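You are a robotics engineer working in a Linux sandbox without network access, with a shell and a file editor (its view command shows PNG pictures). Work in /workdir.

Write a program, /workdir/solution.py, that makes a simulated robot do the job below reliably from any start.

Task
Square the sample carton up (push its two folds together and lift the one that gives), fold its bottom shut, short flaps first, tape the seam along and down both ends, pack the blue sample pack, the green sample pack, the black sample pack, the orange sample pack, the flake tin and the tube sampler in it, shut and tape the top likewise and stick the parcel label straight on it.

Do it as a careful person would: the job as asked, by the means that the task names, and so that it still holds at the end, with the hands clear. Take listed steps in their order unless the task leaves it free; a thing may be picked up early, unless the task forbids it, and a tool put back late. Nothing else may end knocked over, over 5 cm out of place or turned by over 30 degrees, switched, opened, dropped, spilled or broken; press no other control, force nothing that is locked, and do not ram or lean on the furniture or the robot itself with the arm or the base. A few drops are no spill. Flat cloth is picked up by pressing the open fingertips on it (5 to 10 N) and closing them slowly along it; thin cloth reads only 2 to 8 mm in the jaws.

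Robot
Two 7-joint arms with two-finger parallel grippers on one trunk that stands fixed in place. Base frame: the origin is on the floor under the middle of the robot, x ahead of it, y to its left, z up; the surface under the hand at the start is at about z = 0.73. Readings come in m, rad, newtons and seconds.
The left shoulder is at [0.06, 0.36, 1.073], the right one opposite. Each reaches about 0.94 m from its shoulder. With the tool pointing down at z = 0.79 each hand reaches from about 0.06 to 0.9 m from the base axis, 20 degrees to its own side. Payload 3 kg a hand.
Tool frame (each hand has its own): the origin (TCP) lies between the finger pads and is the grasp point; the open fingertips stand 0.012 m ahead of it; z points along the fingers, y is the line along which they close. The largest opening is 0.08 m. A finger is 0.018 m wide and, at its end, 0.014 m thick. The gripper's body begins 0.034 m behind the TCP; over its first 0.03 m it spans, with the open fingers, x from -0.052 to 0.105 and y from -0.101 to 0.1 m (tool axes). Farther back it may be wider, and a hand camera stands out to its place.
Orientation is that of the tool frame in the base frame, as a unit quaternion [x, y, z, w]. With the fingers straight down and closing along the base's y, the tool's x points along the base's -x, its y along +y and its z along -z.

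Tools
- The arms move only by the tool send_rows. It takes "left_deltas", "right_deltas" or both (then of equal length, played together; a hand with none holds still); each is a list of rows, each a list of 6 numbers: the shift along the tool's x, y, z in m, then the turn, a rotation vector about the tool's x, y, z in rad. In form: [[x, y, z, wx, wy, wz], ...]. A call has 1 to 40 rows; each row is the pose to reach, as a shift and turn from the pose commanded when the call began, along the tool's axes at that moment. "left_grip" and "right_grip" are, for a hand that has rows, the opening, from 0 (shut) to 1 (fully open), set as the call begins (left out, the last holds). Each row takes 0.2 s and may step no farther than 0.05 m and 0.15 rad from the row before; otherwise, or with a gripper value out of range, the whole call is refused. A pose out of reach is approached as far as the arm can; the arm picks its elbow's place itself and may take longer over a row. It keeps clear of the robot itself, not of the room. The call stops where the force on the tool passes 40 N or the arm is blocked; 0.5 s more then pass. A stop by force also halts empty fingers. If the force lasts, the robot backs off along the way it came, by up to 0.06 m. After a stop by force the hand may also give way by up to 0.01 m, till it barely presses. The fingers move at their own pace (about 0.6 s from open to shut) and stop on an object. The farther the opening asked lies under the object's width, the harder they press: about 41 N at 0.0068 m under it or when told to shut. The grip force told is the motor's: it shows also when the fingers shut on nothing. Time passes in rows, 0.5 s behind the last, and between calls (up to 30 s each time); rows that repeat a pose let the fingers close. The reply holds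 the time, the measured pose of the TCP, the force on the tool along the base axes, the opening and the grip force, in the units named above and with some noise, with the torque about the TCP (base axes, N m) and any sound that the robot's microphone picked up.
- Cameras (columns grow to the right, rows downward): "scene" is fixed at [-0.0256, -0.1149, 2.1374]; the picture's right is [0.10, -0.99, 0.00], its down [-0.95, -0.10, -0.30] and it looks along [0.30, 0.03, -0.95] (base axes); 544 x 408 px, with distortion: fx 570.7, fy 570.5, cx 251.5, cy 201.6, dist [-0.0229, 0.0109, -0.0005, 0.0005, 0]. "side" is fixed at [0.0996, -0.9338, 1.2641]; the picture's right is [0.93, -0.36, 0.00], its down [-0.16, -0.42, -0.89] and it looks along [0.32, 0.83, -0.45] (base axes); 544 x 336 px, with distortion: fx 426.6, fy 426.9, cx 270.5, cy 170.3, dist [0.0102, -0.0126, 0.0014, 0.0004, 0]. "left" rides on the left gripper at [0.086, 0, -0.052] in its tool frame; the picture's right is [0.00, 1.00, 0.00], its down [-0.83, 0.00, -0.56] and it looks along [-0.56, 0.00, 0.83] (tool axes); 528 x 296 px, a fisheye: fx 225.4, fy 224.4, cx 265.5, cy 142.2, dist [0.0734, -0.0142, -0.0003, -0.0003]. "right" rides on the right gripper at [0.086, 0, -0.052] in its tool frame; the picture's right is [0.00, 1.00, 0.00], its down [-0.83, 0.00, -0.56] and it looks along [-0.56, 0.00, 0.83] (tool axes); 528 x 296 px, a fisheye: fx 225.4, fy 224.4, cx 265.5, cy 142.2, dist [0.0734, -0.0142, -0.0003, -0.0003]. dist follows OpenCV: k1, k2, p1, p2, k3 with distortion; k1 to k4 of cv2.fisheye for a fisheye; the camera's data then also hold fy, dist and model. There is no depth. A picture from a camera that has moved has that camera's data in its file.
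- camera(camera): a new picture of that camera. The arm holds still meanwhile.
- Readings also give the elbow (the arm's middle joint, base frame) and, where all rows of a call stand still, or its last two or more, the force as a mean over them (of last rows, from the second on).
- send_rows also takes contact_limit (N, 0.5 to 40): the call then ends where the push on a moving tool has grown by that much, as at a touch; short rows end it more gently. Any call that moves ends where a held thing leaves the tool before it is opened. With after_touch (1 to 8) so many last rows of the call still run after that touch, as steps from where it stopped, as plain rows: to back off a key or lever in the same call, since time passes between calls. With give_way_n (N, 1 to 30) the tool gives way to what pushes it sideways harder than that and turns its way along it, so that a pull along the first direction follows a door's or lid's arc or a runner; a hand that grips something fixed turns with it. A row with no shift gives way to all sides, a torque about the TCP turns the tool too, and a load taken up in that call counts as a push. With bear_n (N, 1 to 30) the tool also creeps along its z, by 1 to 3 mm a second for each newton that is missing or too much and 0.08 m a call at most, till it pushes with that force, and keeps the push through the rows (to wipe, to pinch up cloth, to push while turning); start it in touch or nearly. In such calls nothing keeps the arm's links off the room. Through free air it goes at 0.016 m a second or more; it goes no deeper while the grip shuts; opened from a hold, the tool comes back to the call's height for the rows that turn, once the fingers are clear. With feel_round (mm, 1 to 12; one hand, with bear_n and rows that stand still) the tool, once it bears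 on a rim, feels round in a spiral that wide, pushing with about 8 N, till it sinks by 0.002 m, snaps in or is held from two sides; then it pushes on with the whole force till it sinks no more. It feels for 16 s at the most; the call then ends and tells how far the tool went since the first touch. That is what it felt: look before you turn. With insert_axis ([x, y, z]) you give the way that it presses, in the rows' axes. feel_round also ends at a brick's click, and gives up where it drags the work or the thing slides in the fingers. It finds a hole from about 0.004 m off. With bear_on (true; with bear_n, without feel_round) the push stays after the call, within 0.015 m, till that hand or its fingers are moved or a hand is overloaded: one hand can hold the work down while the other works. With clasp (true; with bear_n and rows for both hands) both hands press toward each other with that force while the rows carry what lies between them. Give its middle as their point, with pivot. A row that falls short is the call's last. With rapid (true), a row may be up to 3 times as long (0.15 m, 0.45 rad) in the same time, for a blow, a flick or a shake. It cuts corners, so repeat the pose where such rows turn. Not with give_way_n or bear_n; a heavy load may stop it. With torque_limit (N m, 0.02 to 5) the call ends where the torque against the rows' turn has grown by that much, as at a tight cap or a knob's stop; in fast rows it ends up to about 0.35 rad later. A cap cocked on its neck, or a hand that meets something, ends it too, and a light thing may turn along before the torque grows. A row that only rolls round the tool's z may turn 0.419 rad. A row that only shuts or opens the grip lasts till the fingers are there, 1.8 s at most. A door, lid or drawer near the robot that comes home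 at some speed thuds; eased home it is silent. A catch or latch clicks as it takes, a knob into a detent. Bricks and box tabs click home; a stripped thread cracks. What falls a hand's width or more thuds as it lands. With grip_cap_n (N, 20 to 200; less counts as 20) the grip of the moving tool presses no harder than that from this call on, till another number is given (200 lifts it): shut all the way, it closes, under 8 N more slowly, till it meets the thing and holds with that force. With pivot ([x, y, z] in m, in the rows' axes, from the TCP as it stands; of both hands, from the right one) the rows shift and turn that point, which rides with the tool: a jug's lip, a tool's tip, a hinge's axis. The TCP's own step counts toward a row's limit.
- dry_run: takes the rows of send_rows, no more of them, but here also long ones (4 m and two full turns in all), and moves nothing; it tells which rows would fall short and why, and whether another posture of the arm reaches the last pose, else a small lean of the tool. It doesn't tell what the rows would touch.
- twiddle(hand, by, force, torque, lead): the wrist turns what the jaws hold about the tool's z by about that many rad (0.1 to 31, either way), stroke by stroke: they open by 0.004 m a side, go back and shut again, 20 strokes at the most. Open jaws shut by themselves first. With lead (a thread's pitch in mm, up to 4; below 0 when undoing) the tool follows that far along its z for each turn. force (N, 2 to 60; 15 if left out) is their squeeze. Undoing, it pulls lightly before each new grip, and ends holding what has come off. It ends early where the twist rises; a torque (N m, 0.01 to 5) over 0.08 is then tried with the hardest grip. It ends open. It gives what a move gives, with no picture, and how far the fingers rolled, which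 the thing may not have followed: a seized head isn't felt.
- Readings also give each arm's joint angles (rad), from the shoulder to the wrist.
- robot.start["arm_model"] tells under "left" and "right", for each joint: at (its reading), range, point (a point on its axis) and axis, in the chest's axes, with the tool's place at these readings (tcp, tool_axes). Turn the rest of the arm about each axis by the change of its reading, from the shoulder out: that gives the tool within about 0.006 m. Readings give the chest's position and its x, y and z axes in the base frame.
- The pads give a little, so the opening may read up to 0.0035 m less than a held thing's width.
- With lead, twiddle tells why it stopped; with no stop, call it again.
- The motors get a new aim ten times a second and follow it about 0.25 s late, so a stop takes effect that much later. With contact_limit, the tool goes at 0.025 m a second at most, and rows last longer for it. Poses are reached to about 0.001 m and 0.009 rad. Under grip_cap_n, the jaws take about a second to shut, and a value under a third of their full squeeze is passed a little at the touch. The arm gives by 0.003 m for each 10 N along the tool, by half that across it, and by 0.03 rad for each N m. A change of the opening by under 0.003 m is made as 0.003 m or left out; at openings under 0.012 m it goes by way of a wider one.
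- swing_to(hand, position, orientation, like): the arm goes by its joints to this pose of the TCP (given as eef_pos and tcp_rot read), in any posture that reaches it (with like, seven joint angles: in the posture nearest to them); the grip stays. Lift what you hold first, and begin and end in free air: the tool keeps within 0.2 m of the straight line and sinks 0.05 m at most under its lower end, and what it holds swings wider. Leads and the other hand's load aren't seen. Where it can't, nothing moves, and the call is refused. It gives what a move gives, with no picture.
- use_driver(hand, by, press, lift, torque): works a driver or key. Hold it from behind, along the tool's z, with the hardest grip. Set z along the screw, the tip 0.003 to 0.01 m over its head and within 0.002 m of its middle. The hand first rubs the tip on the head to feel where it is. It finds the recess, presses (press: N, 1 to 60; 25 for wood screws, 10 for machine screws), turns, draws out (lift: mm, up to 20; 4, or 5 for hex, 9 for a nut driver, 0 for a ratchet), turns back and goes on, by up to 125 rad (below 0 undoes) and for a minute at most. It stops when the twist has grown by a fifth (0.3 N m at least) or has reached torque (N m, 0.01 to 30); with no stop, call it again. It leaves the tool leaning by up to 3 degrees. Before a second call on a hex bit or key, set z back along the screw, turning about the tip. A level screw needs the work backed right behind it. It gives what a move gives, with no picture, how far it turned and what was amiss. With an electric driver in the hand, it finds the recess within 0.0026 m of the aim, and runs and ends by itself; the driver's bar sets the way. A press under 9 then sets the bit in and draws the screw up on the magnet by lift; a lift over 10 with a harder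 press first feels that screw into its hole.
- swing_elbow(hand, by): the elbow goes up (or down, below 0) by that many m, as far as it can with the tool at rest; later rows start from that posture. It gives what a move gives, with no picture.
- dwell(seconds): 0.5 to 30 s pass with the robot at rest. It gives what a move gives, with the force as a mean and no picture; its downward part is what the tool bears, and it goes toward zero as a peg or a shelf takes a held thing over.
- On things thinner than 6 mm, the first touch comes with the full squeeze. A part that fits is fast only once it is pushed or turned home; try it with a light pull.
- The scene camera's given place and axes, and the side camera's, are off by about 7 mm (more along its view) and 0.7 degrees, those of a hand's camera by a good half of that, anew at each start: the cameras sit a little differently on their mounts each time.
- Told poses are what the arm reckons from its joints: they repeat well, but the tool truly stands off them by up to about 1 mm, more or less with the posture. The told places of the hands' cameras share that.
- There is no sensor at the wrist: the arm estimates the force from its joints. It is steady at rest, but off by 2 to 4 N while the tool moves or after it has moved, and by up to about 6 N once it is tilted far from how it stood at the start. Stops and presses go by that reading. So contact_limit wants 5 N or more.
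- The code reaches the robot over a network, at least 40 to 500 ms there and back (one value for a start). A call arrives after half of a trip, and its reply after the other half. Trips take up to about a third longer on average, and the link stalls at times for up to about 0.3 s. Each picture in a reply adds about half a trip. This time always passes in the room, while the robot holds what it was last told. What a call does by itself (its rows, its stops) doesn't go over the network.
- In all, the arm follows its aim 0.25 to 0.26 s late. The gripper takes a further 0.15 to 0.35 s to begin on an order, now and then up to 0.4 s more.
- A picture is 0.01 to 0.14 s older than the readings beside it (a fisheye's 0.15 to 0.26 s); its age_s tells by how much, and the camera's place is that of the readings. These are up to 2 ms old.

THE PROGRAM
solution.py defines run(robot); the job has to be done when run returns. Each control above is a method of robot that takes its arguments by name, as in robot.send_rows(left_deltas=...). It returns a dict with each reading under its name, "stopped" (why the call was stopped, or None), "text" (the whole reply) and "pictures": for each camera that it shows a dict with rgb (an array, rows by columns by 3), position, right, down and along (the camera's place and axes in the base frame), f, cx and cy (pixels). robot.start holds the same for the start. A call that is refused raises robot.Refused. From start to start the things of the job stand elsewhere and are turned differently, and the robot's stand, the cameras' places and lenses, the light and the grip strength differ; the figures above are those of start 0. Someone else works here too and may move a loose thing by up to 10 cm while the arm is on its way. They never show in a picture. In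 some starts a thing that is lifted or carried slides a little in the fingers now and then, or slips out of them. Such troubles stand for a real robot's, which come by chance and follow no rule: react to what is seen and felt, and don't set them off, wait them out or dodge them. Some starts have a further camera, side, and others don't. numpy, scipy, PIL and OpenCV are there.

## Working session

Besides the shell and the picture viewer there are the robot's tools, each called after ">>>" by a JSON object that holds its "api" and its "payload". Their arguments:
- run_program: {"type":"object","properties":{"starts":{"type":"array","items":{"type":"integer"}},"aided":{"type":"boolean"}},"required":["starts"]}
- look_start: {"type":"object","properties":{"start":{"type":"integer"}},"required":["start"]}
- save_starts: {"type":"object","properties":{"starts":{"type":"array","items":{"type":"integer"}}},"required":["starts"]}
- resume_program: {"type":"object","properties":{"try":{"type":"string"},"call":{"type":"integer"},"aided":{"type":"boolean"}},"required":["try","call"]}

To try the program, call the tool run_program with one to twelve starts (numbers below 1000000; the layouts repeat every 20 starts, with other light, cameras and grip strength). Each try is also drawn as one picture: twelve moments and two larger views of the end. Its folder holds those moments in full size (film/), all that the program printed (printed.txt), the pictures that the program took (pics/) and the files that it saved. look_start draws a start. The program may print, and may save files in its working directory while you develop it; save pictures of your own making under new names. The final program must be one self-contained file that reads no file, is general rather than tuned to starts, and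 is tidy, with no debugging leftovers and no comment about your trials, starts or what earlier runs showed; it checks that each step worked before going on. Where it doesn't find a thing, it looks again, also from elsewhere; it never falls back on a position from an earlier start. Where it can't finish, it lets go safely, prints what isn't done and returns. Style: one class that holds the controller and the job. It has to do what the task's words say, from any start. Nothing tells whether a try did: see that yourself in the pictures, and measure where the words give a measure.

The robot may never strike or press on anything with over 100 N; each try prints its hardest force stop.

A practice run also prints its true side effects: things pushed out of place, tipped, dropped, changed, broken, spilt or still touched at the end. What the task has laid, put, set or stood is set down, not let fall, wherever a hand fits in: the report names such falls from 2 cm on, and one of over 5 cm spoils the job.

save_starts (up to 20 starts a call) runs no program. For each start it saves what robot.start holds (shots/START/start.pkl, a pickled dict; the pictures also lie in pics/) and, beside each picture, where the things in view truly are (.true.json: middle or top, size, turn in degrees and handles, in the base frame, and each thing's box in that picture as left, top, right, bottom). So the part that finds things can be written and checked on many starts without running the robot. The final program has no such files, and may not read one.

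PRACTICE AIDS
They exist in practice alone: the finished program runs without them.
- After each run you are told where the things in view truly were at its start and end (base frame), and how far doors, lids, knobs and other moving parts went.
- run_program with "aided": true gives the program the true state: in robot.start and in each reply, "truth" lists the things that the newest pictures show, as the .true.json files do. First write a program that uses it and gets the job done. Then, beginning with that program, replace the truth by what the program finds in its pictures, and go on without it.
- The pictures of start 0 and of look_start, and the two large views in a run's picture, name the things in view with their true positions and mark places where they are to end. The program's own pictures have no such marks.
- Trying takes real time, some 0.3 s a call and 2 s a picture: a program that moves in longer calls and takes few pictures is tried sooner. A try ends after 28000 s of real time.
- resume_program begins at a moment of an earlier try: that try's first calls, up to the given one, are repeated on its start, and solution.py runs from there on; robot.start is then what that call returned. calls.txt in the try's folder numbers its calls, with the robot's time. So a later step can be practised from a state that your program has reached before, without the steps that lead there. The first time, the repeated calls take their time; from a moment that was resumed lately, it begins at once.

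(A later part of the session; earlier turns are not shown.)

```bash
cd /workdir && cat src/p4b_tape* && cat src/p6_run*
```

```text
    # ------------------------------------------------------------------ taping

    def see_gun(self):
        """Look at the tape gun from over its handle, and from farther off if it is not there. Gives its place."""
        for _ in range(4):
            known = self.places['gun']
            self.approach({'right': raised('right', gun_grip(known), 0.13, 0.05)}, 0.048)
            place = self.find_gun([self.picture('right')], known, 0.13)
            if place is None:
                place = self.find_gun(self.look({'right': gun_grip(known)[0]}, (180, 150, 210), 0, 0.45), known, 0.35)
            if place is not None:
                self.places['gun'] = place
                self.mark_gun()
                if np.linalg.norm(gun_grip(place)[0] - gun_grip(known)[0]) < 0.015:
                    return place
        raise RuntimeError('the tape gun was not found')

    def close_on_gun(self, way):
        self.move({'right': way[:1]}, step=0.015, rest=1)
        if self.move({'right': way[1:]}, step=0.005, contact_limit=8) or abs(self.squeeze('right', 0) - 0.022) > 0.004:
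            raise RuntimeError('the tape gun was not caught')

    def free_gun(self, place):
        """Where the hand does not fit over the gun's handle, draw the gun a little way by the top of the handle."""
        del self.things['gun']
        shift, = self.rank(lambda shift: {'right': gun_taking(place + shift)}, zip(GUN_SHIFTS), 0.4, -2)[0]
        self.mark_gun()
        self.places['gun left'] = place + shift
        if not any(shift):
            return place
        way = self.begin(lambda pitch: {'right': [gun_nip(place + part * shift, pitch, height)
                                                  for part, height in ((0, 0.035), (0, 0), (1, 0), (1, 0.05))]},
                         zip((0, 20)), enough=0.3)['right']
        self.close_on_gun(way[:2])
        self.move({'right': way[2:3]}, step=0.005, rest=1)
        self.places['gun'] = place + shift
        self.squeeze('right', 0.048)
        self.move({'right': way[3:]})
        return self.see_gun()

    def take_gun(self):
        """Take the tape gun by its handle and lift it."""
        place = self.see_gun()
        if self.off_gun(self.carton) < -0.03:
            raise RuntimeError('the tape gun lies too near the carton')
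        if np.linalg.norm(place[:2] - self.places.get('gun left', 0 * X)[:2]) > 0.02:
            place = self.free_gun(place)
        self.close_on_gun(gun_taking(place))
        self.places.setdefault('gun home', self.places['gun left'])
        self.held['right'] = 'gun'
        del self.things['gun']
        self.move({'right': raised('right', gun_grip(place), 0.05)}, step=0.01)
        self.move({'right': raised('right', gun_grip(place), 0.1, 0.2, 0.35)}, step=0.03)

    def see_droop(self):
        """In a weak grip the gun's nose sinks. Its handle then comes nearer to the camera and looks wider."""
        view, (place, axes) = self.picture('right'), self.pose('right')
        lines = place + np.array([[[back, aside, 0] for aside in np.arange(-0.05, 0.05, 0.0005)] for back in (0.045, 0.06)]) @ axes.T
        width = 0.0005 * self.sample(self.red(view), self.project(view, lines)).sum(1).min()
        if width < 0.015:
            del self.held['right']
            raise RuntimeError('the tape gun is not in the hand')
        self.note('droop', width, 31 * (1 - 0.027 / width))
        self.seat = carried(SEAT, GRIP, spin(Y, -31 * (1 - 0.027 / width)), 0) if width > 0.03 else SEAT

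    def put_gun_back(self):
        """Lay the tape gun where it was taken from, unless it is there. If it has slipped out of the hand, fetch it first."""
        if 'gun home' not in self.places:
            return
        if 'right' not in self.held:
            self.take_gun()
        way = raised('right', gun_grip(self.places['gun home']), 0.35, 0.2, 0.1, 0.03, 0.005, -0.002)
        self.approach({'right': way[:3]})
        self.move({'right': way[1:4]}, step=0.02, rest=2)
        self.move({'right': way[4:]}, step=0.0016, contact_limit=7)
        self.release('right', 0.048)
        self.shift('right', heading(self.places['gun home'][2]) * -0.005)
        self.shift('right', Z * 0.045)
        self.places['gun'] = self.places['gun left'] = self.places.pop('gun home')
        self.mark_gun()

    def lean_on(self, plan, holds):
        """The left hand goes over the carton, to come down in one of the ways that leave room for the gun. Gives the low pose."""
        return self.begin(lambda *hold: {'left': plan(*hold)['left'][:2]}, self.rank(plan, holds), 0.078)['left'][1]

    def hold_shut(self, low, angles):
        """The left fingers follow the long flaps down through these angles: fingers that slid on them would drag the carton."""
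        for angle in np.radians(angles):
            width = WIDTH - 2 * (0.068 * np.sin(angle) - CARD * np.cos(angle))
            self.move({'left': [shifted(low, Z * (0.068 * np.cos(angle) - 0.002))]}, width, 0.015)
        self.bear('left', 22)

    def see_seam(self):
        """Tell from the left hand's picture, as it holds the flaps shut, just where the seam runs."""
        views = [self.picture('left')]
        self.expect(slice(4, 8), 90)
        rim, along, across = self.carton_axes()
        ends, part = np.array(list(product(np.arange(-0.015, 0.0151, 0.0005), repeat=2))), np.linspace(0, 1, 45)[:, None]
        lines = rim + Z * CARD + along * (part - 0.5) * 0.21 + across * (ends @ np.c_[1 - part, part].T)[..., None]
        light = self.values_at(views, lambda view: view['light'] - cv2.blur(view['light'], (9, 9)), lines)[0].mean(1)
        near, far = ends[light.argmin()]
        self.note('seam', self.carton, near, far, light.min())
        if light.min() < -0.06:
            self.carton[:3] += (*across[:2] * (near + far) / 2, np.degrees((far - near) / 0.21))
        self.note('seam', self.carton)

    def stand_back(self, away):
        self.move({'left': leaving(self.aim['left'], away)})
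        self.park('left')

    def roll(self, points, step=0.006, leg=None, sound='rip'):
        """Take the gun through points of its stroke. A leg of the taping counts as done once its sound is heard."""
        rim, along, _ = self.carton_axes()
        self.sounds = ''
        self.move({'right': stroke(rim, along, points, self.seat)}, step=step, turn=0.04)
        if sound in self.sounds:
            self.untaped.discard(leg)
        return sound in self.sounds

    def feel_roller(self):
        """Touch a flap beside the seam with the roller, to learn how far it stands out of the hand."""
        rim, along, across = self.carton_axes()
        high, low = stroke(rim - across * 0.045, along, [(0.095, 0.034, 80), (0.095, -0.006, 80)], self.seat)
        self.move({'right': [shifted(high, Z * 0.03), high]}, step=0.02, rest=3)
        free = self.force('right')[2]
        if not self.move({'right': [low]}, step=0.002, contact_limit=6):
            raise RuntimeError('the roller did not meet the carton')
        height = self.pose('right')[0][2] - low[0][2] - 0.006 + (self.force('right')[2] - free) * 0.00005
        self.note('roller', height - CARD - 0.0125)
        self.seat = shifted(self.seat, X * (CARD + 0.0125 - height))
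        self.roll([(0.12, 0.04, 85), (0.155, 0.03, 88)], 0.02)

    def roll_on_wall(self, points, leg):
        """Come up to an end wall, press on it and roll along it. Till the tape is heard to run, go again a little deeper."""
        for _ in range(3):
            self.roll(points[:1], 0.012)
            self.roll(points[1:2], 0.004)
            if self.roll(points[2:], 0.006, leg):
                return
            self.roll([(points[0][0], *points[-1][1:])])
            self.carton[:2] -= heading(self.carton[2])[:2] * np.sign(points[0][0]) * 0.004
        raise RuntimeError(f'the tape did not take at the {leg}')

    def tape_seam(self):
        """Run the tape up the far end, along the seam and down the near end while the left hand steadies the carton."""
        self.slide_for(partial(taping_stages, self.carton[RIM]), TOP_HOLDS, self.off_gun, True)
        self.take_gun()
        rim, along, across = self.carton_axes()
        self.approach({'right': stroke(rim, along, WHOLE_STROKE)})
        self.see_droop()
        low = self.lean_on(partial(far_end_plan, rim, along), FAR_END_HOLDS)
        self.confirm_carton(['left'])
        self.hold_shut(low, range(40, 90, 8))
        self.see_seam()
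        self.feel_roller()
        self.roll_on_wall(FAR_END[1:4], 'far end')
        self.roll(FAR_END[4:7], 0.003)
        self.roll(FAR_END[7:])
        self.stand_back(across - along * 0.7)
        self.roll(SEAM, 0.006, 'seam')
        self.hold_shut(self.lean_on(partial(near_end_plan, *self.carton_axes()[:2]), NEAR_END_HOLDS), (60, 88))
        self.roll(NEAR_END[:4], 0.003)
        self.roll_on_wall(NEAR_END[3:], 'near end')
        for point in CUT:
            if self.roll([point], 0.006, 'cut', 'snap'):
                break
        self.roll(GUN_AWAY[:1], 0.01)
        self.roll(GUN_AWAY[1:], 0.025)
        self.stand_back(across)
        self.put_gun_back()
        self.see_carton()

    def sees_tape(self):
        """Whether the last views show the tape along the seam: where it does not gleam, it is less blue than the card."""
        rim, along, across = self.carton_axes()
        grid = rim + Z * CARD + along * np.linspace(-0.1, 0.1, 21)[:, None, None] + across * vec(-0.05, -0.01, 0.01, 0.05)[:, None]
        tints = [self.sample(view['hue'][..., 1], self.project(view, grid)) @ (0.5, -0.5, -0.5, 0.5) for view in self.views]
        self.note('tape', np.max(tints, 0).round(2))
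        return np.percentile(np.max(tints, 0), 70) > 0.15

    def is_taped(self):
        return not self.untaped and self.sees_tape()

    # ------------------------------------------------------------------ turning over

    def turn_over(self):
        """Slide the carton round till its long walls face the hands, clasp it between them and roll it over."""
        self.slide_for(turning_stages, TOP_HOLDS, lambda place: 31 - abs(place[2]))
        foot, _, across = axes_at(self.carton, 0)
        plan, clasp = turn_over_plan(foot, across * np.sign(across[1])), dict(bear_n=10, clasp=True)
        self.approach(plan, 0.056)
        self.confirm_carton(HANDS)
        self.move(portion(plan, 1, 3), step=0.02)
        self.move(portion(plan, 3, 4), step=0.004, rest=10, **clasp)
        self.carry(portion(plan, 3, 5), step=0.006, **clasp)
        self.carry(portion(plan, 4, -3), step=0.015, turn=0.08, **clasp)
        self.move(portion(plan, -3, -2), step=0.005, rest=1, **clasp)
        self.move(portion(plan, -2, -1), step=0.01)
        self.move(portion(plan, -1))
        self.see_carton()
        if not self.sees_tape():
            self.carton[4:] = 0, 0, 0, 0, LOW_RIM
            self.untaped = set(LEGS)

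    # ------------------------------------------------------------------ the job

    def steps(self):
        """Each step of the job: its name, how it is done, and how to tell that it worked."""
        def flaps_between(flaps, low, high):
            return lambda: low < self.carton[flaps].min() and self.carton[flaps].max() < high

        return [
            ('finding the things', self.survey, lambda: self.carton is not None),
            ('squaring the carton up', self.square_up, lambda: self.carton[CORNER] > 75),
            ('standing it up', self.stand_up, lambda: len(self.carton) > RIM),
            ('spreading the long bottom flaps', self.spread_long_flaps, flaps_between(LONG, -135, -25)),
            ('folding the short bottom flaps', self.fold_short_flaps, flaps_between(SHORT, 45, 135)),
            ('folding the long bottom flaps', self.fold_long_flaps, flaps_between(LONG, 25, 135)),
            ('taping the bottom', self.tape_seam, self.is_taped),
            ('turning the carton over', self.turn_over, lambda: self.carton[RIM] < WALL + FLAP / 2),
            ('spreading the long top flaps', self.spread_long_flaps, flaps_between(LONG, -135, -25)),
            ('spreading the short top flaps', self.spread_short_flaps, flaps_between(SHORT, -135, -25)),
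            *((f'packing the {name}', partial(self.pack, index), partial(self.is_packed, index)) for index, (name, *_) in enumerate(GOODS)),
            ('shutting the top', self.fold_top, flaps_between(LONG, 25, 135)),
            ('taping the top', self.tape_seam, self.is_taped),
            ('laying the label on', self.lay_label, lambda: self.label_on_carton() is not None),
            ('pressing the label down straight', self.press_label, self.is_labelled)]

    def back_off(self):
        """Bring the hands clear, one after the other lest they lift the carton, and put the gun back. An idle hand opens."""
        self.aim = {hand: self.pose(hand) for hand in HANDS}
        for hand, pose in list(self.aim.items()):
            away = unit((pose[0] - self.aim[OTHER[hand]][0]) * (1, 1, 0)) * 0.008 - pose[1][:, 2] * 0.015
            with suppress(*self.troubles):
                self.move({hand: raised(hand, shifted(pose, away), 0, 0.06)}, None if hand in self.held else min(self.opening(hand) + 0.015, 0.08), 0.01)
        for action in (self.put_gun_back, *(partial(self.park, hand) for hand in HANDS)):
            with suppress(*self.troubles):
                action()

    def attempt(self, name, step, worked):
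        """Do a step till it has worked. After a trouble, back off and look at the carton anew."""
        for _ in range(4):
            try:
                self.put_gun_back()
                step()
            except self.troubles as trouble:
                print(f'Trouble in {name}: {trouble}')
                self.note('TROUBLE', name, trouble)
                self.back_off()
                if self.carton is not None:
                    with suppress(*self.troubles):
                        self.see_carton()
            with suppress(*self.troubles):
                if worked():
                    return True
        return False

    def run(self):
        steps = self.steps()
        while steps and self.attempt(*steps[0]):
            del steps[0]
        self.back_off()
        print('Not done: ' + ', '.join(name for name, *_ in steps) if steps else 'The parcel is packed, taped and labelled.')
```

```bash
cd /workdir && cat src/p4_job*
```

```text
    # ------------------------------------------------------------------ surveying

    def survey(self):
        """Find the flat carton, fit the hand cameras' seats on its outline, and find what stands around it."""
        for ahead in (0.47, 0.38, 0.58):
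            self.approach({hand: [(vec(ahead, 0, 1.23) + OUTWARD[hand] * 0.22, lean(X, 15, -X))] for hand in HANDS}, 0.08)
            above = [self.picture(hand) for hand in HANDS]
            guess = self.find_flat_carton(above, vec(ahead + 0.08, -0.05), 0.3)
            if guess is None:
                continue
            middle = vec(*guess[:2], TABLE) + heading(guess[2]) * WIDTH / 2
            views = self.look({hand: middle + OUTWARD[hand] * 0.27 for hand in HANDS}, (180, 150, 120, 90), 0, 0.3)
            views += self.look(dict.fromkeys(HANDS, middle), (98, 125), 0, 0.42)
            carton, share = self.fit(views, self.brown, carton_shape, guess, (0.02, 0.02, 5, 0.01), (9, 6, 4, 3, 2, 2), calibrate=True)
            self.note('flat', carton, share, self.mount)
            self.places = {'board': self.find_board(above[:1] + views[:1], middle + Y * 0.3),
                           'gun': self.find_gun(views[1::2], middle - Y * 0.25, 0.2),
                           'label': self.find_label(above[1:] + views[1:2], middle - Y * 0.42, 0.2)}
            if share > 0.6 and all(place is not None for place in self.places.values()):
                self.places['leaflet'] = self.find_leaflet(above, vec(self.places['board'][0] + 0.225, middle[1] + 0.05))
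                self.note(self.places)
                self.carton = self.former = carton
                return self.mark_things()

    def mark_things(self):
        """Put blocks round the things that the arms have to keep clear of."""
        label = self.places['label']
        self.things.update(board=flat_blocks(TABLE, (*BOARD[:2], 0.04))(*self.places['board']),
                           feeder=flat_blocks(TABLE, (0.14, 0.12, FEEDER))(*(label + heading(label[2]) * 0.02)),
                           leaflet=leaflet_blocks(*self.places['leaflet'], 0.15))
        self.mark_gun()

    def mark_gun(self):
        gun = self.places['gun']
        roll = [level_block(*gun[:2], gun[2] + turn, TABLE, (0.102, 0.06, 0.055)) for turn in (0, 60, 120)]
        self.things['gun'] = np.array([*roll, level_block(*(gun - spin(Z, gun[2]) @ (0.04, 0.026, 0))[:2], gun[2], TABLE, (0.3, 0.04, 0.045))])

    def rate_places(self, stages, places, bar=-3, laden=False):
        """The room that the stages leave at each place. Places that come under the bar are not followed up."""
        plans, room, kept = [stages(place) for place in places], np.ones(len(places)), np.arange(len(places))
        while kept.size and (options := [next(plans[index], None) for index in kept])[0]:
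            room[kept] = np.minimum(room[kept], self.least_rooms(sum(options, []), laden=laden).reshape(len(kept), -1).max(1))
            kept = kept[room[kept] > bar]
        return room

    def choose_place(self, rate, near, margin, best=None, most=-1):
        """The nearest place with a margin that is rated as having room enough, else the roomiest, if it beats the best so far."""
        board, gun = self.places['board'], self.places['gun']
        grid = np.array([*product(board[0] + np.arange(-0.075, 0.08, 0.025), np.arange(board[1] - 0.21, gun[1] + 0.14, -0.025), range(-20, 95, 10))])
        grid = grid[np.argsort(np.linalg.norm(wrap(grid - near, 180) * (1, 1, 0.002), axis=1))]
        places = grid[[margin(place) > 0 and self.clearance(placed(FOOTPRINT, place)).min() > 0.02 for place in grid]]
        for first in range(0, len(places), 24):
            if most < 0.6:
                room = np.minimum(rate(places[first:first + 24], most), 0.6)
                if room.max() > most:
                    best, most = places[first + room.argmax()], room.max() + 0.02
        self.note('places', len(places), best, most)
        if best is None:
            raise RuntimeError('there is no room for the carton')
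        return best

    def off_gun(self, place):
        """How far the carton at a place stays from where the hand comes down on the gun."""
        return placed(FOOTPRINT, place)[:, 1].min() - self.places['gun'][1] - (0.09 if 'gun left' in self.places else 0.115)

    def off_goods(self, place):
        """How far its spread flaps stay from where the hand comes down on the goods."""
        return self.places['board'][1] - 0.165 - placed(WINGS, place)[:, 1].max()

    # ------------------------------------------------------------------ watching the carton

    def carton_axes(self):
        """The middle of the standing carton's rim, and the directions along and across its seam."""
        return axes_at(self.carton, self.carton[RIM])

    def expect(self, part, value):
        """The next moves are to change the carton so; the next look tells whether they did."""
        self.former, self.carton = self.carton, self.carton.copy()
        self.carton[part] = value

    def fit_carton(self, views, guess, turns=range(-24, 25, 6), loose=1):
        """Fit the carton where it is expected and, if it is loose and not there, wherever it may have been moved."""
        folds = (3, 10, 10, 10, 10, 1e-6) if len(guess) > RIM else (8 if guess[CORNER] > 5 else 0.01,)
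        fit = partial(self.fit, views, self.brown, carton_shape, spread=np.r_[vec(0.01, 0.01, 4) * loose, folds], reaches=(10, 6, 4, 3, 2))
        fits = [fit(guess)]
        if fits[0][1] < 0.6 and loose == 1:
            fits.append(fit(self.seek(views, self.brown, carton_shape, guess, 0.13, turns)))
        self.note('carton', *[part for pair in fits for part in pair])
        return max(fits, key=itemgetter(1))

    def see_carton(self):
        """Look at the carton with the empty hands, and from other sides if it is not made out."""
        hands = [hand for hand in HANDS if hand not in self.held]
        for attempt in range(3):
            middle = carton_shape(*self.carton)[:, 0].mean(0)
            self.views = self.look(dict.fromkeys(hands, middle), (120, 90, 150, 60)[attempt:], 0, 0.38 + 0.03 * attempt)
            values, share = self.fit_carton(self.views, self.carton, range(-90, 90, 6))
            rivals = [self.former] * (self.former is not self.carton)
            if share < 0.7 and len(self.carton) < RIM:
                rivals += [np.r_[self.carton[:3], corner] for corner in range(10, 100, 20)]
            for guess in rivals:
                other, rival = self.fit_carton(self.views, guess)
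                values, share = (other, rival) if rival > share + 0.05 else (values, share)
            if share > 0.45:
                self.carton = self.former = values
                return
        raise RuntimeError('the carton was not found')

    def confirm_carton(self, hands):
        """Just before the hands come down: a look from where they are, in case the carton has been moved.

        From so near it is easily mistaken, so after an alarm the look from farther off has the last word.
        """
        self.views = [self.picture(hand) for hand in hands]
        values, share = self.fit_carton(self.views, self.carton, loose=0.03)
        if share < 0.7:
            other, rival = self.fit_carton(self.views, self.carton)
            if rival > max(0.5, share + 0.15):
                values, share = other, rival
        moved = np.linalg.norm(values[:2] - self.carton[:2]) > 0.012
        self.alarmed = moved and not self.alarmed
        if self.alarmed:
            self.expect(slice(3), values[:3])
            raise RuntimeError('the carton has been moved')
        return values if share > 0.6 and not moved else self.carton

    # ------------------------------------------------------------------ setting the carton up

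    def make_room(self):
        """Slide the lying carton, if need be, till the hands fit in at both folds. Tells which hand pushes, and its tilt."""
        def gap(lying, points):
            return self.clearance(placed(points, lying)).min()

        def best(places, enough, least):
            return self.rank(lambda *variant: {hand: way[:1] + way[2:-3:4] + way[-3:] for hand, way in squaring_plan(*variant).items()},
                             product(places, HANDS[::-1], (12, -12)), enough, least)[0]

        for least in (0.2, 0.2, 0, -0.3):
            if gap(self.carton, FINGER_ROOM[:9 if self.carton[CORNER] > 20 else None]) > 0.001:
                with suppress(RuntimeError):
                    return best([self.carton], 0.25, least)[1:]
            places = [slid(np.r_[self.carton[:3], 2], *slide) for slide in SLIDES]
            self.drag(best([place for place in places if gap(place, FLAT_ROOM) > 0.003], 0.5, -0.5)[0])
        raise RuntimeError('there is no room at the folds')

    def drag(self, goal):
        """Press the carton flat with both hands and slide it to the goal."""
        plan = self.begin(partial(drag_plan, self.carton, goal), zip(range(0, 360, 90)), 0.048)
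        self.confirm_carton(HANDS)
        self.expect(slice(3), goal[:3])
        self.move(portion(plan, 1, 2), step=0.02)
        for hand in HANDS:
            self.bear(hand, 8)
        self.move({hand: [shifted(pose, self.aim[hand][0] - way[1][0]) for pose in way[2:-1]] for hand, way in plan.items()},
                  step=0.006, turn=0.04, rest=1)
        self.move(portion(plan, -1), step=0.015)
        self.see_carton()

    def square_up(self):
        """Push the folds together, lift the one that gives, and bend the creases on till the carton stays square."""
        pusher, tilt = self.make_room()
        stop, along, plan = OTHER[pusher], heading(self.carton[2]), squaring_plan(self.carton, pusher, tilt)
        self.approach(plan, {pusher: 0, stop: 0.064})
        self.confirm_carton(HANDS)
        self.move(portion(plan, 1, 2), rest=1)
        if self.move(portion(plan, 2, 3), step=0.006, contact_limit=7):
            raise RuntimeError('something lies beside a fold')
        self.expect(CORNER, 40)
        self.move(portion(plan, 3, 4), step=0.004, rest=1)
        self.move(portion(plan, 4, -2), step=0.008)
        self.move({pusher: plan[pusher][-2:-1]}, step=0.002, contact_limit=18)
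        self.bear(pusher, 24)
        top = plan[stop][-2]
        self.move({stop: [shifted(self.aim[stop], Z * height - along * 0.011) for height in (0.004, 0.03)]}, step=0.01)
        self.move({stop: [shifted(top, Z * 0.03 - along * back) for back in (0.19, 0)]})
        self.move({stop: [shifted(top, Z * 0.003)]}, 0 if round(along[0]) else None, 0.006)
        self.bear(stop, 14)
        self.move({pusher: [shifted(self.aim[pusher], Z * 0.01 + along * 0.01), plan[pusher][-1]]})
        self.carton[:2] = (top[0] + along * 0.017)[:2]
        self.overbend(stop)

    def overbend(self, hand):
        """With the fingertips on the upper wall, bend the carton on as far as it goes, and let it spring back."""
        def way(angles, lifts):
            return {hand: [shifted(start, upright @ (heading(angle) - heading(99)) * WIDTH + Z * lift) for angle, lift in zip(angles, lifts)]}

        start, upright = self.aim[hand], np.column_stack([heading(self.carton[2]), Z, 0 * Z])
        self.expect(CORNER, 90)
        self.move(way((106, 113, 121, 129, 138), (0.0015, 0.003, 0.003, 0.003, 0.003)), step=0.008)
        self.call('dwell', seconds=10)
        self.move(way((128, 120, 110, 100, 100), (0.004, 0.005, 0.007, 0.01, 0.06)), step=0.01)
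        self.see_carton()

    def stand_up(self):
        """Stand the squared carton on its top flaps, where its bottom flaps are within reach."""
        best = self.rank(lambda *pinch: portion(stand_up_plan(self.carton, self.carton, *pinch), 0, 5), PINCHES, 0.6)
        pinches = [(*pinch, flip) for pinch in best for flip in (180, 0)]
        goal = self.choose_place(partial(self.rate_places, partial(bottom_stages, self.carton, pinches)), vec(*self.carton[:2], 20), self.off_gun)
        (hand, way), = self.begin(partial(stand_up_plan, self.carton, goal), pinches, 0.032).items()
        self.confirm_carton([hand])
        self.move({hand: way[1:2]})
        self.move({hand: way[2:3]}, step=0.015, rest=1)
        if self.squeeze(hand, 0) < 0.001:
            raise RuntimeError('the flap was not caught')
        self.carton = vec(*goal, 90, 0, 0, 0, 0, HIGH_RIM)
        self.carry({hand: way[2:-1]}, step=0.025, turn=0.1)
        self.move({hand: way[-1:]}, step=0.008, rest=1)
        self.squeeze(hand, 0.032)
        self.shift(hand, -self.aim[hand][1][:, 2] * 0.05)
        self.see_carton()

    # ------------------------------------------------------------------ folding

    def work(self, works, seconds=0.5, angle=None, goal=None, slow=0.008):
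        """Both hands do one of the works astride the carton and stay so long. The flaps should then rest at the angle.

        With a goal, the hands slide the carton there before they leave.
        """
        places = [self.carton[:3].copy()] if goal is None else slide_places(self.carton, goal)
        build = partial(work_plan, self.carton[RIM], places)
        flaps, opening, points, leave = work = self.rank(build, product(works, (0, 180)), 0.3)[0][0] if works[1:] else works[0]
        plan = self.begin(partial(build, work), zip((0, 180)), opening)
        self.confirm_carton(HANDS)
        self.expect(flaps, angle or self.carton[flaps])
        for first, last, step in ((1, 2, 0.02), (2, 6, 0.008), (6, 8, slow), (8, None, 0.008)):
            self.move(portion(portion(plan, 0, len(points)), first, last), step=step)
        self.call('dwell', seconds=seconds)
        self.carton[:3] = places[-1]
        self.move(portion(plan, len(points), -len(leave)), step=0.008, turn=0.05, rest=1)
        self.move(portion(plan, -len(leave)), step=0.025)
        self.see_carton()

    def slide_for(self, stages, holds, margin=lambda place: 1, laden=False):
        """Slide the standing carton by one of the holds to where the stages are within reach, unless it is about as well off here."""
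        def slide(place):
            yield work_plans(self.carton[RIM], slide_places(here, place), *holds)

        def rate(places, bar):
            room = self.rate_places(stages, places, bar, laden)
            room[room > bar] = np.minimum(room[room > bar], self.rate_places(slide, places[room > bar]) + 0.2)
            return room

        for slides in range(4):
            self.carton[2] = wrap(self.carton[2] - 40, 180) + 40
            here = self.carton[:3].copy()
            room = self.rate_places(stages, [here], laden=laden)[0] + 0.15 * (1 + slides) if margin(here) > -0.015 else -1
            goal = self.choose_place(rate, here, margin, here, room)
            if goal is here and room > -0.5:
                return
            if goal is not here:
                self.work(holds, goal=goal)
        raise RuntimeError('the carton did not come within reach')

    def bend_flaps(self, work, seconds, angle, slow=0.008):
        """Do a work on the flaps while the long ones are spread."""
        self.slide_for(partial(work_stages, self.carton[RIM], [work]), OPEN_HOLDS)
        self.work([work], seconds, angle, slow=slow)

    def spread_long_flaps(self):
        self.work([SPREAD_LONG], 1, -58)

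    def spread_short_flaps(self):
        self.bend_flaps(SPREAD_SHORT, 1, -58)

    def fold_short_flaps(self):
        """Bend the short flaps of the empty carton in so far that they stay down."""
        self.bend_flaps(FOLD_SHORT, 10, 80)

    def fold_long_flaps(self):
        """Where the long flaps meet the edges of the short ones, these slip down only if they are given time."""
        self.bend_flaps(FOLD_LONG, 10, 45, 0.00035)

    def fold_top(self):
        """Fold the short flaps in, and hold them down on the goods while the long ones go over them."""
        self.things['board'] = flat_blocks(TABLE, BOARD)(*self.places['board'])
        if self.carton[SHORT].max() > 0:
            self.spread_long_flaps()
        self.slide_for(top_stages, OPEN_HOLDS)
        rim, along, across = self.carton_axes()
        end, side, holder = self.rank(partial(folding_plan, rim, along, across), FOLDS)[0]
        self.approach(folding_plan(rim, along, across, end, side, holder), 0.048)
        self.confirm_carton(HANDS)
        plan = short_flap_plan(rim, along, end, holder)
        self.move(portion(plan, 1, 2), step=0.02)
        self.move(portion(plan, 2), step=0.008)
        self.carton[SHORT] = 55
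        self.call('dwell', seconds=8)
        self.expect(LONG, 45)
        for hand, way, grip, step, force in long_flap_stages(rim, along, across, end, side, holder):
            self.move({hand: way}, grip, step)
            if force:
                self.bear(hand, force)
        self.call('dwell', seconds=10)
        self.move(astride(rim, across * side * OUTWARD[holder][1], FOLD_LONG[3]), step=0.02)
        self.see_carton()
```

```bash
cd /workdir && cat src/p4c_pack*; sed -n 42,52p src/p0b_ways.py
```

```text
    # ------------------------------------------------------------------ packing

    def see_goods(self, index):
        """Look for the goods that are still to be packed: on the board, and the next one also toward the carton."""
        self.goods = {}
        for attempt in range(6):
            around, distance = self.places['board'] - Y * 0.07 * attempt, 0.33 + 0.02 * attempt
            views = self.look({'left': vec(*around[:2], TABLE)}, (110, 145, 180), -30, distance)
            for item in GOODS[index:index + 1] if attempt else GOODS[index:][::-1]:
                self.goods[item[0]] = self.find_goods(views, item, around, 0.75 * distance)
            if self.goods[GOODS[index][0]] is not None:
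                return
        raise RuntimeError(f'the {GOODS[index][0]} was not found')

    def finger_rooms(self, index):
        """For each shift of one of the goods: how far it and the fingers beside it would stay from the others and the board."""
        name, (length, width, _), *_ = GOODS[index]
        x, y, yaw, level = self.goods[name]
        outline = [*product(np.linspace(-0.44, 0.44, 7) * length, (-0.38 * width, 0.38 * width), [0]),
                   *product((-0.012, 0.012), np.linspace(-1, 1, 9) * (width / 2 + 0.023), [0])]
        blocks = [level_block(*self.goods[other], size) for other, size, *_ in GOODS[index + 1:] if self.goods[other] is not None]
        points = vec(x, y, level + 0.008) + outline @ spin(Z, -yaw) + GOODS_SHIFTS[:, None]
        return distances(points, np.array([*blocks, level_block(*self.places['board'], TABLE, BOARD)])).min(1)

    def draw_goods(self, hand, top, shift):
        """Press lightly on the top of one of the goods and draw it aside."""
        self.move({hand: [shifted(top, Z * 0.018)]}, 0.014, 0.03, rest=2)
        self.move({hand: [top]}, step=0.002, contact_limit=5)
        self.shift(hand, Z * -0.0012)
        self.shift(hand, shift, step=0.004, rest=1)
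        self.shift(hand, Z * 0.06, step=0.02)

    def grip_gently(self, hand, width, press):
        """The goods crush in a full grip, or when the jaws meet them at speed: close on them in small steps."""
        for spare in (0.0064, 0.0032, 0):
            self.squeeze(hand, width - press + spare)
        return self.reading[hand + '_grip_force'] > 1.5

    def take_goods(self, index):
        """Look at one of the goods from over it, take it and lift it."""
        def grip(hand, turn, *heights):
            x, y, yaw, level = self.goods[name]
            return {hand: raised(hand, gripping(vec(x, y, level + size[2] - BITE), heading(yaw + turn)), *heights)}

        name, size, *_, press = item = GOODS[index]
        for _ in range(7):
            if self.goods.get(name) is None:
                self.see_goods(index)
            known = self.goods[name]
            turns = sorted((0, 180), key=lambda turn: abs(wrap(known[2] + turn - 135)))
            hand, turn = self.rank(lambda *variant: grip(*variant, 0.13, 0, 0.22), product(HANDS, turns), 0.3)[0]
            self.approach(grip(hand, turn, 0.13, 0, 0.22), 0.08)
            place = self.goods[name] = self.find_goods([self.picture(hand)], item, known, 0.12)
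            if place is None:
                continue
            place[2] = known[2] + wrap(place[2] - known[2], 180)
            if np.linalg.norm(place[:2] - known[:2]) > 0.025 or abs(place[2] - known[2]) > 15:
                continue
            rooms = self.finger_rooms(index)
            if rooms[0] < 0.001:
                shift = GOODS_SHIFTS[np.minimum(rooms, 0.005).argmax()]
                self.draw_goods(hand, *grip(hand, turn, BITE)[hand], shift)
                place[:2] += shift[:2]
                continue
            way, self.goods[name] = grip(hand, turn, 0.032, 0, 0.022, 0.1, 0.22)[hand], None
            self.move({hand: way[:1]}, size[1] + 0.018, 0.03, rest=1)
            self.move({hand: way[1:2]}, step=0.005, contact_limit=8)
            if self.aim[hand][0][2] < way[1][0][2] + 0.006 and self.grip_gently(hand, size[1], press):
                self.held[hand] = name
                self.move({hand: way[2:3]}, step=0.008)
                self.move({hand: way[3:]}, step=0.03)
                return
            self.squeeze(hand, size[1] + 0.018)
            self.move({hand: way[2:4]})
        raise RuntimeError(f'the {name} could not be taken')

    def over_stack(self, index):
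        """Bring a hand over a stack and make sure of the carton's place. Gives that hand and its way down."""
        def build(hand, side):
            return {hand: packing_way(self.carton, index, side)}

        sides = sorted((1, -1), key=lambda side: -side * heading(self.carton[2])[0])
        hand, side = self.rank(build, product(self.held or HANDS, sides), 0.3)[0]
        self.approach(build(hand, side))
        self.carton = self.former = self.confirm_carton([hand])
        return hand, build(hand, side)[hand]

    def pack(self, index):
        """Put one of the goods on its stack, at a place where the flaps do not hang over the other goods."""
        if not self.held:
            self.slide_for(packing_stages, OPEN_HOLDS, self.off_goods)
            self.take_goods(index)
        hand, way = self.over_stack(index)
        self.move({hand: way[1:2]}, step=0.03, rest=1)
        self.move({hand: way[2:]}, step=0.005, contact_limit=7)
        self.note('short', self.pose(hand)[0] - way[-1][0])
        self.release(hand, GOODS[index][1][1] + 0.013)
        self.move({hand: way[2::-1]}, step=0.025)

    def is_packed(self, index):
        """Look into the carton for one of the goods."""
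        if self.held:
            return False
        self.over_stack(index)
        return self.find_goods(self.views, GOODS[index], self.carton, 0.075, TABLE + 2 * CARD + PACK[2] * (index // 2)) is not None

    # ------------------------------------------------------------------ labelling

    def choose_roll(self):
        """How far the hand that pinches the label is rolled, for its wrist to stay within reach."""
        self.wrist_roll, = self.rank(partial(label_pinch, self.places['label']), zip(LABEL_ROLLS), 0.4)[0]
        return self.wrist_roll

    def take_label(self):
        """Look at the label on its feeder, pinch its free end and peel it off."""
        for attempt in range(3):
            around = vec(*self.places['label'][:2], TABLE + FEEDER)
            place = self.find_label(self.look({'right': around}, (270, 225, 180), -25, 0.22 + 0.08 * attempt), around, 0.12)
            if place is not None:
                break
        else:
            raise RuntimeError('the label was not found')
        self.places['label'] = place
        plan = label_pinch(place, self.choose_roll())
        self.approach(plan, 0.04)
        self.move(portion(plan, 1, 2), step=0.02, rest=1)
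        self.move(portion(plan, 2, 3), step=0.008, rest=1)
        self.move(portion(plan, 3, 4), step=0.005, rest=1)
        self.squeeze('right', 0)
        self.move(portion(plan, 4), step=0.008)
        if self.find_label([self.picture('right')], place, 0.03) is not None:
            raise RuntimeError('the label was not caught')
        self.held['right'] = 'label'

    def lay_label(self):
        """Set the label's hanging end on the carton's top beside the seam, and lay the rest down after it."""
        if not self.held:
            self.slide_for(partial(label_stages, self.choose_roll()), TOP_HOLDS)
            self.take_label()
        self.see_carton()
        plan = self.begin(partial(label_arc, self.carton, self.wrist_roll), LAYS)
        self.confirm_carton(['right'])
        self.move(portion(plan, 1, 2), step=0.02, rest=5)
        self.move(portion(plan, 2, 3), step=0.005, rest=2)
        self.move(portion(plan, 3, -1), step=0.008)
        self.move(portion(plan, -1), step=0.002, contact_limit=6)
        self.release('right', 0.014)
        self.shift('right', self.aim['right'][1][:, 2] * -0.07, step=0.006)
        self.see_carton()

    def label_on_carton(self):
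        """Place and turn of the label in the last views of the carton, or None."""
        return self.find_label(self.views, self.carton, 0.09, LOW_RIM + CARD, self.carton[2])

    def press_label(self):
        """Press the label down from end to end with the fingertips."""
        def build(hand, turn):
            ways = [pressing(vec(x, y, TABLE + LOW_RIM + CARD) + heading(yaw) * ahead, heading(yaw + turn), 0, 1) for ahead in (0.04, 0, -0.04)]
            return {hand: [ways[0][0]] + [way[1] for way in ways]}

        place = self.label_on_carton()
        if place is None:
            raise RuntimeError('the label was not found on the carton')
        x, y, yaw = place
        (hand, way), = self.begin(build, product(HANDS[::-1], (180, 0)), 0.035).items()
        for pose in way[1:]:
            self.move({hand: [shifted(pose, Z * 0.03), pose]}, step=0.02)
            self.bear(hand, 8)
            self.shift(hand, Z * 0.035, step=0.01)
        self.see_carton()

    def is_labelled(self):
        place = self.label_on_carton()
        return place is not None and abs(wrap(place[2] - self.carton[2], 180)) < 6

    """A hand at one side of the carton: its tips' distance from the middle, their height over the rim, its lean."""
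    return [at_tips(rim + out * reach + Z * height, spin(out, aside) @ lean(out, tilt, out)) for reach, height, tilt in points]


def astride(rim, out, points, apart=0):
    """Both hands at facing sides. Where one is behind the other, they lean apart by up to so many degrees."""
    return {hand: beside(rim, out * side, points, -apart * out[0]) for hand, side in zip(HANDS, (1, -1))}


def spreading(half):
    """Points that bend a flap outward from within, and the one to leave by."""
```

```bash
cd /workdir && ls runs/ | tail -20; ls runs/081_start41 runs/081_start41/film | head -60; cat dev/tp.py; cat dev/sum.sh; cat dev/lv.sh; python3 dev/tp.py 081
```

```text
080_start44
080_start45
080_start49
080_start50
080_start53
080_start57
080_start58
080_start68
081_start40
081_start41
081_start42
081_start43
081_start44
081_start45
081_start46
081_start47
081_start50
081_start52
081_start53
081_start58
runs/081_start41:
calls.txt
film
film.png
ik.pkl
log.txt
pics
printed.txt
shot002.pkl
shot003.pkl
shot005.pkl
shot006.pkl
shot008.pkl
shot009.pkl
shot011.pkl
shot012.pkl
shot019.pkl
shot020.pkl
shot022.pkl
shot023.pkl
shot033.pkl
shot034.pkl
shot036.pkl
shot037.pkl
shot055.pkl
shot056.pkl
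shot059.pkl
shot068.pkl
shot069.pkl
shot071.pkl
shot072.pkl
shot079.pkl
shot080.pkl
shot082.pkl
shot083.pkl
shot092.pkl
shot093.pkl
shot096.pkl
shot097.pkl
shot107.pkl
shot108.pkl
shot110.pkl
shot111.pkl
shot119.pkl
shot120.pkl
shot123.pkl
shot132.pkl
shot139.pkl
shot141.pkl
shot150.pkl
shot194.pkl
shot195.pkl
shot198.pkl
shot205.pkl
shot207.pkl
shot216.pkl
shot260.pkl
shot261.pkl
shot264.pkl
shot272.pkl
import re,sys,glob
for f in sorted(sum([glob.glob('/workdir/runs/%s*/log.txt'%a) for a in sys.argv[1:]],[])):
    s=''; on=False
    for l in open(f):
        m=re.match(r'#(\d+) \d+s (roll|feel_wall|feel_far_end|press_roller)<.* r p\[([^\]]*)\] F\[([^\]]*)\] o0.0(\d+) g(\d+) M\[([^\]]*)\]',l)
        if l.startswith('roller '): s+='\n%s '%f.split('/')[-2][4:]; on=True
        elif m and 'feel_roller' not in l:
            h=l.partition('heard:')[2]
            if on: s+='#%s g%s: '%(m[1],m[6]); on=False
            s+='%+.0f%s%s%s '%(100*float(m[7].split()[2]),'' if int(m[5])<224 else 'o'+m[5][1:],''.join(w.strip()[0].upper() for w in h.split('/')[0].split(',')) if h else '','!' if 'leant' in l else '')
        elif 'stand_back<tape' in l and 'glide' not in l and s[-2:]!='| ': s+='| '
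        elif l.startswith('NOT WORKED tap') : s+='NOT '
        elif l.startswith('TROUBLE tap'): s+='TR '
    print(s,end='')
#!/bin/bash
n=${1:-$(ls /workdir/runs | tail -1 | cut -d_ -f1)}
for d in /workdir/runs/${n}_*; do echo "## $(basename $d) $(grep '^==== end' $d/log.txt | tail -1 | cut -c9-70) $(stat -c %y $d/log.txt | cut -c12-16)"; grep "TROUBLE\|NOT WORKED\|FAILED\|REFUSED" $d/log.txt | grep -v "^FAILED SystemExit" | sed 's/ (the readings.*//; s/; the commanded.*//' | cut -c1-150; done
#!/bin/bash
# lv.sh RUN [from-pattern] [n lines] [cut]
grep -v "picture<\|elbow" /workdir/runs/$1/log.txt | sed -e "s/ o0\.0[0-9]*//g" -e 's/  */ /g' -e 's/\[ /[/g' -e 's/ \]/]/g' | awk -v p="${2:-====}" 'f||$0~p{f=1;print}' | head -${3:-60} | cut -c1-${4:-220}

start40 #155 g38: +20 -91 -70RR -22R -24RR | -82RRRRR -78 +38R +36 +119R +118R +117S +27 +45 | 
start40 #532 g38: +20 -73R -65SRR -9 -21RR TR NOT 
start40 #577 g38: +18 -96R -91SRR -11R -23R TR NOT 
start40 #624 g38: +19 -83R -85SRR -4R -22R TR 
start41 #154 g25: -17 -99o25 -84o27R -56RR -67RR | -68o27RRRRR -75o27 -11R -17 +41o27 +19o31 -12o31 -16o29 +44o33R +33o35 -10o35 -16o33 +37o37 +34o39R +36o41 +49o48 +33o56 +12o69 -10o46 -15o44S | NOT 
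start41 #220 g26: -16 -103o25 -69o27RR -56R -43o27R | -101o27RRRRR -96o27 -13R -10 +32o27 +32o29 -19o29 -6o29 +40o33 +31o33 -13o33 -25o33 +34o37R +32o39R +41o41 +16o48 +23o56 +32o62 -10o27 -11S | NOT 
start41 #287 g25: -26 -105o25 -78o27R -66RR -56RR | -86o25RRRRR -91o27 -9R -8 +30o27 +15o27 -9o27 -0o27 +41o31 +24o33 -29o33 -5o33 +47o37R +45o39R +35o39 +47o44 +30o56 +19o65 -16o48 -4o46S | NOT TR NOT TR NOT 
start43 #169 g34: +22 -67 -62o24RR -5R -8RR | -88RRRRR -77 +6R +6 +87R +103o24R +84o24S +32 +10 | 
start43 #432 g34: +2 -107R -77SRR -57R -43R | -117RRRRR -110 +8R +10 +88o27R +78o27RSR +47o27S +2 +5 | 
start44 #149 g23: +30 -30o24 -24o24RR +18 +0RR | -36o26RRRRRR -27o26R +47R +46 +101o29 +85o31 +53o31 +60o31 +110o33R +82o37R +97o41 +95o46 +87o51 +80o59 +40o59 +44o59S | NOT 
start44 #211 g23: +44 -35o24 -30o24RR +26 +9o26RR | -23o27RRRRR -25o27R +60R +60 +106o29 +99o31 +59o31 +56o31 +108o35R +101o37 +60o37 +44o37 +112o37R +100o41SRS +92o48 +84o51 +84o57 +82o63 +46o63 +48o63 | NOT TR NOT TR NOT 
start45 #212 g22: +5 -61o24 -60o27RR -13o24 -19o27RR | -40o27RRRRR -66o27R +28R +27 +68o27 +81o30 +32o30 +30o30 +87o34 +85o37 +32o37 +29o37 +86o37 +70o43R +82o43 +64o50 +94o59 +101o66 +37o53 +14o50S | NOT 
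start45 #282 g22: +8 -50o24 -57o27RR -2 -4o34RR | -31o30RRRRR -40o30R +21R +20 +69o30 +81o34 +29o34 +32o34 +84o34 +69o37 +23o37 +35o37 +87o40R +76o43SRS +93o46 +73o50 +90o59 +96o66 +29o56 +16o53 | NOT 
start45 #363 g22: +7 -62o24 -59o27RR -22o24 -17o34RR | -19o30RRRRR -13o30R +31R +31 +79o30 +62o30 +27o30 +13o30 +81o34 +72o37 +28o37 +27o37 +82o40 +80o40 +27o40 TR NOT 
start45 #443 g22: +10 -62o24 -61o27RR -18o24 -28o30RR | -33o27RRRRR -34o27R +28R +28 +78o27 +59o30 +11o30 +31o30 +77o34 +72o37 +27o37 +31o37 +83o40 +66o43SRS +87o43 +81o50 +83o59 +81o66 +24o56 +14o53 | NOT 
start46 #146 g24: +23 -50 -38o25R -21RR -8R | -38o28RRRRR -12o28R +42R +42 +91o31 +75o32 +45o32 +36o32 +93o36 +89o38 +48o38 +32o36 +87o41 +84o43SRS +91o46 +80o53 +86o66 +85o70 +39o26 +30 | NOT 
start46 #214 g24: +27 -52o25 -39o26RR -17R -14R | -62o26RRRRR -52o26 +39R +40 +87o28 +69o29 +31o29 +37o29 +88o32 +90o36 +39o36 +42o29 +90o37R +81o40 +38o37 TR NOT 
start46 #282 g24: +27 -46o26 -42o26RR +9R -11R | -39o26RRRRR -38o26 +47R +45 +94o26 +71o29 +38o29 +42o29 +86o32 +74o32 +32o32 +30o32 +89o37 +71o38 +32o38 TR NOT 
start46 #350 g24: +24 -44o25 -26o26RR -17R -11o29R | -26o29RRRRRR -10o29 +41R +42 +85o28 +74o29 +52o29 +44o29 +98o34 +92o34 +47o34 +48o32 +95o37R +83o41 +43o37 TR NOT TR NOT TR NOT TR NOT TR NOT 
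start50 #117 g27: -27 -115o25 -95o27RR -42o24R -47RR | -115RRRRR -125 +6R +7 +44R +68o25R +31o25S -14o25 -16o25 | 
start50 #374 g27: -29 -101o25R -111o25SRR -49o24 -55RR | -111RRRRR -107 -9R -8 +69o24R +40o27RSR +7o27S -17o27 +0o25 | 
start52 #118 g28: -6 -100o24 -74o28RR -39o24R -43RR | -84o24RRRRR -74o24 +12R +11 +72R +60o24RR +41o24S +13o24 +8 | 
start52 #386 g28: -12 -92o24R -90o28SRR -32o24 -41RRR | -68o24RRRRR -70o24 +10R +10 +72o24R +51o24RSR +38o24S +15o24 +7 | 
start53 #125 g22: +14 -60o28 -53o28RR -20o24 -19RRR | -40o28RRRRR -56o28 +25R +24 +71o24 +65o28 +25o28 +25o28 +68o31 +40o34 +14o34 +27o34 +79o38 +65o38 +8o38 TR NOT 
start53 #192 g22: +12 -70o28 -66o28R -32o24R -24o28R | -70o28RRRRRR -61o28 +19R +17 +67o24 +63o28 +18o28 +27o28 +66o31 +65o34 +13o34 +22o34 +67o38 +56o38 +20o38 TR NOT 
start53 #258 g22: +13 -59o28 -62o28R -25o24R -38o31R | -50o31RRRRRR -37o31 +28R +28 +66o28 +55o31 +15o31 +6o31 +68o34 +51o38 +23o38 +21o38 +77o38 +52o41 +22o41 TR NOT 
start53 #325 g22: -1 -70o28 -45o28RR -31o24 -23o34RR | -25o31RRRRR -25o31R +35R +34 +68o28 +72o31 +30o31 +20o31 +68o31 +61o38 +24o38 +22o38 +67o38 +69o41 +23o41 TR NOT 
start58 #202 g38: -3 -124o24 -125o24RR -44R -27RR | -124RRRRR -104 +18R +18 +104R +82R +54S +10 +17 | 
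start58 #456 g38: -17 -132R -118SRR -41R -66R | -111RRRRRR -117 +0R -1 +95R +61o24RSR +54o24S -8o24 -7 | 
```

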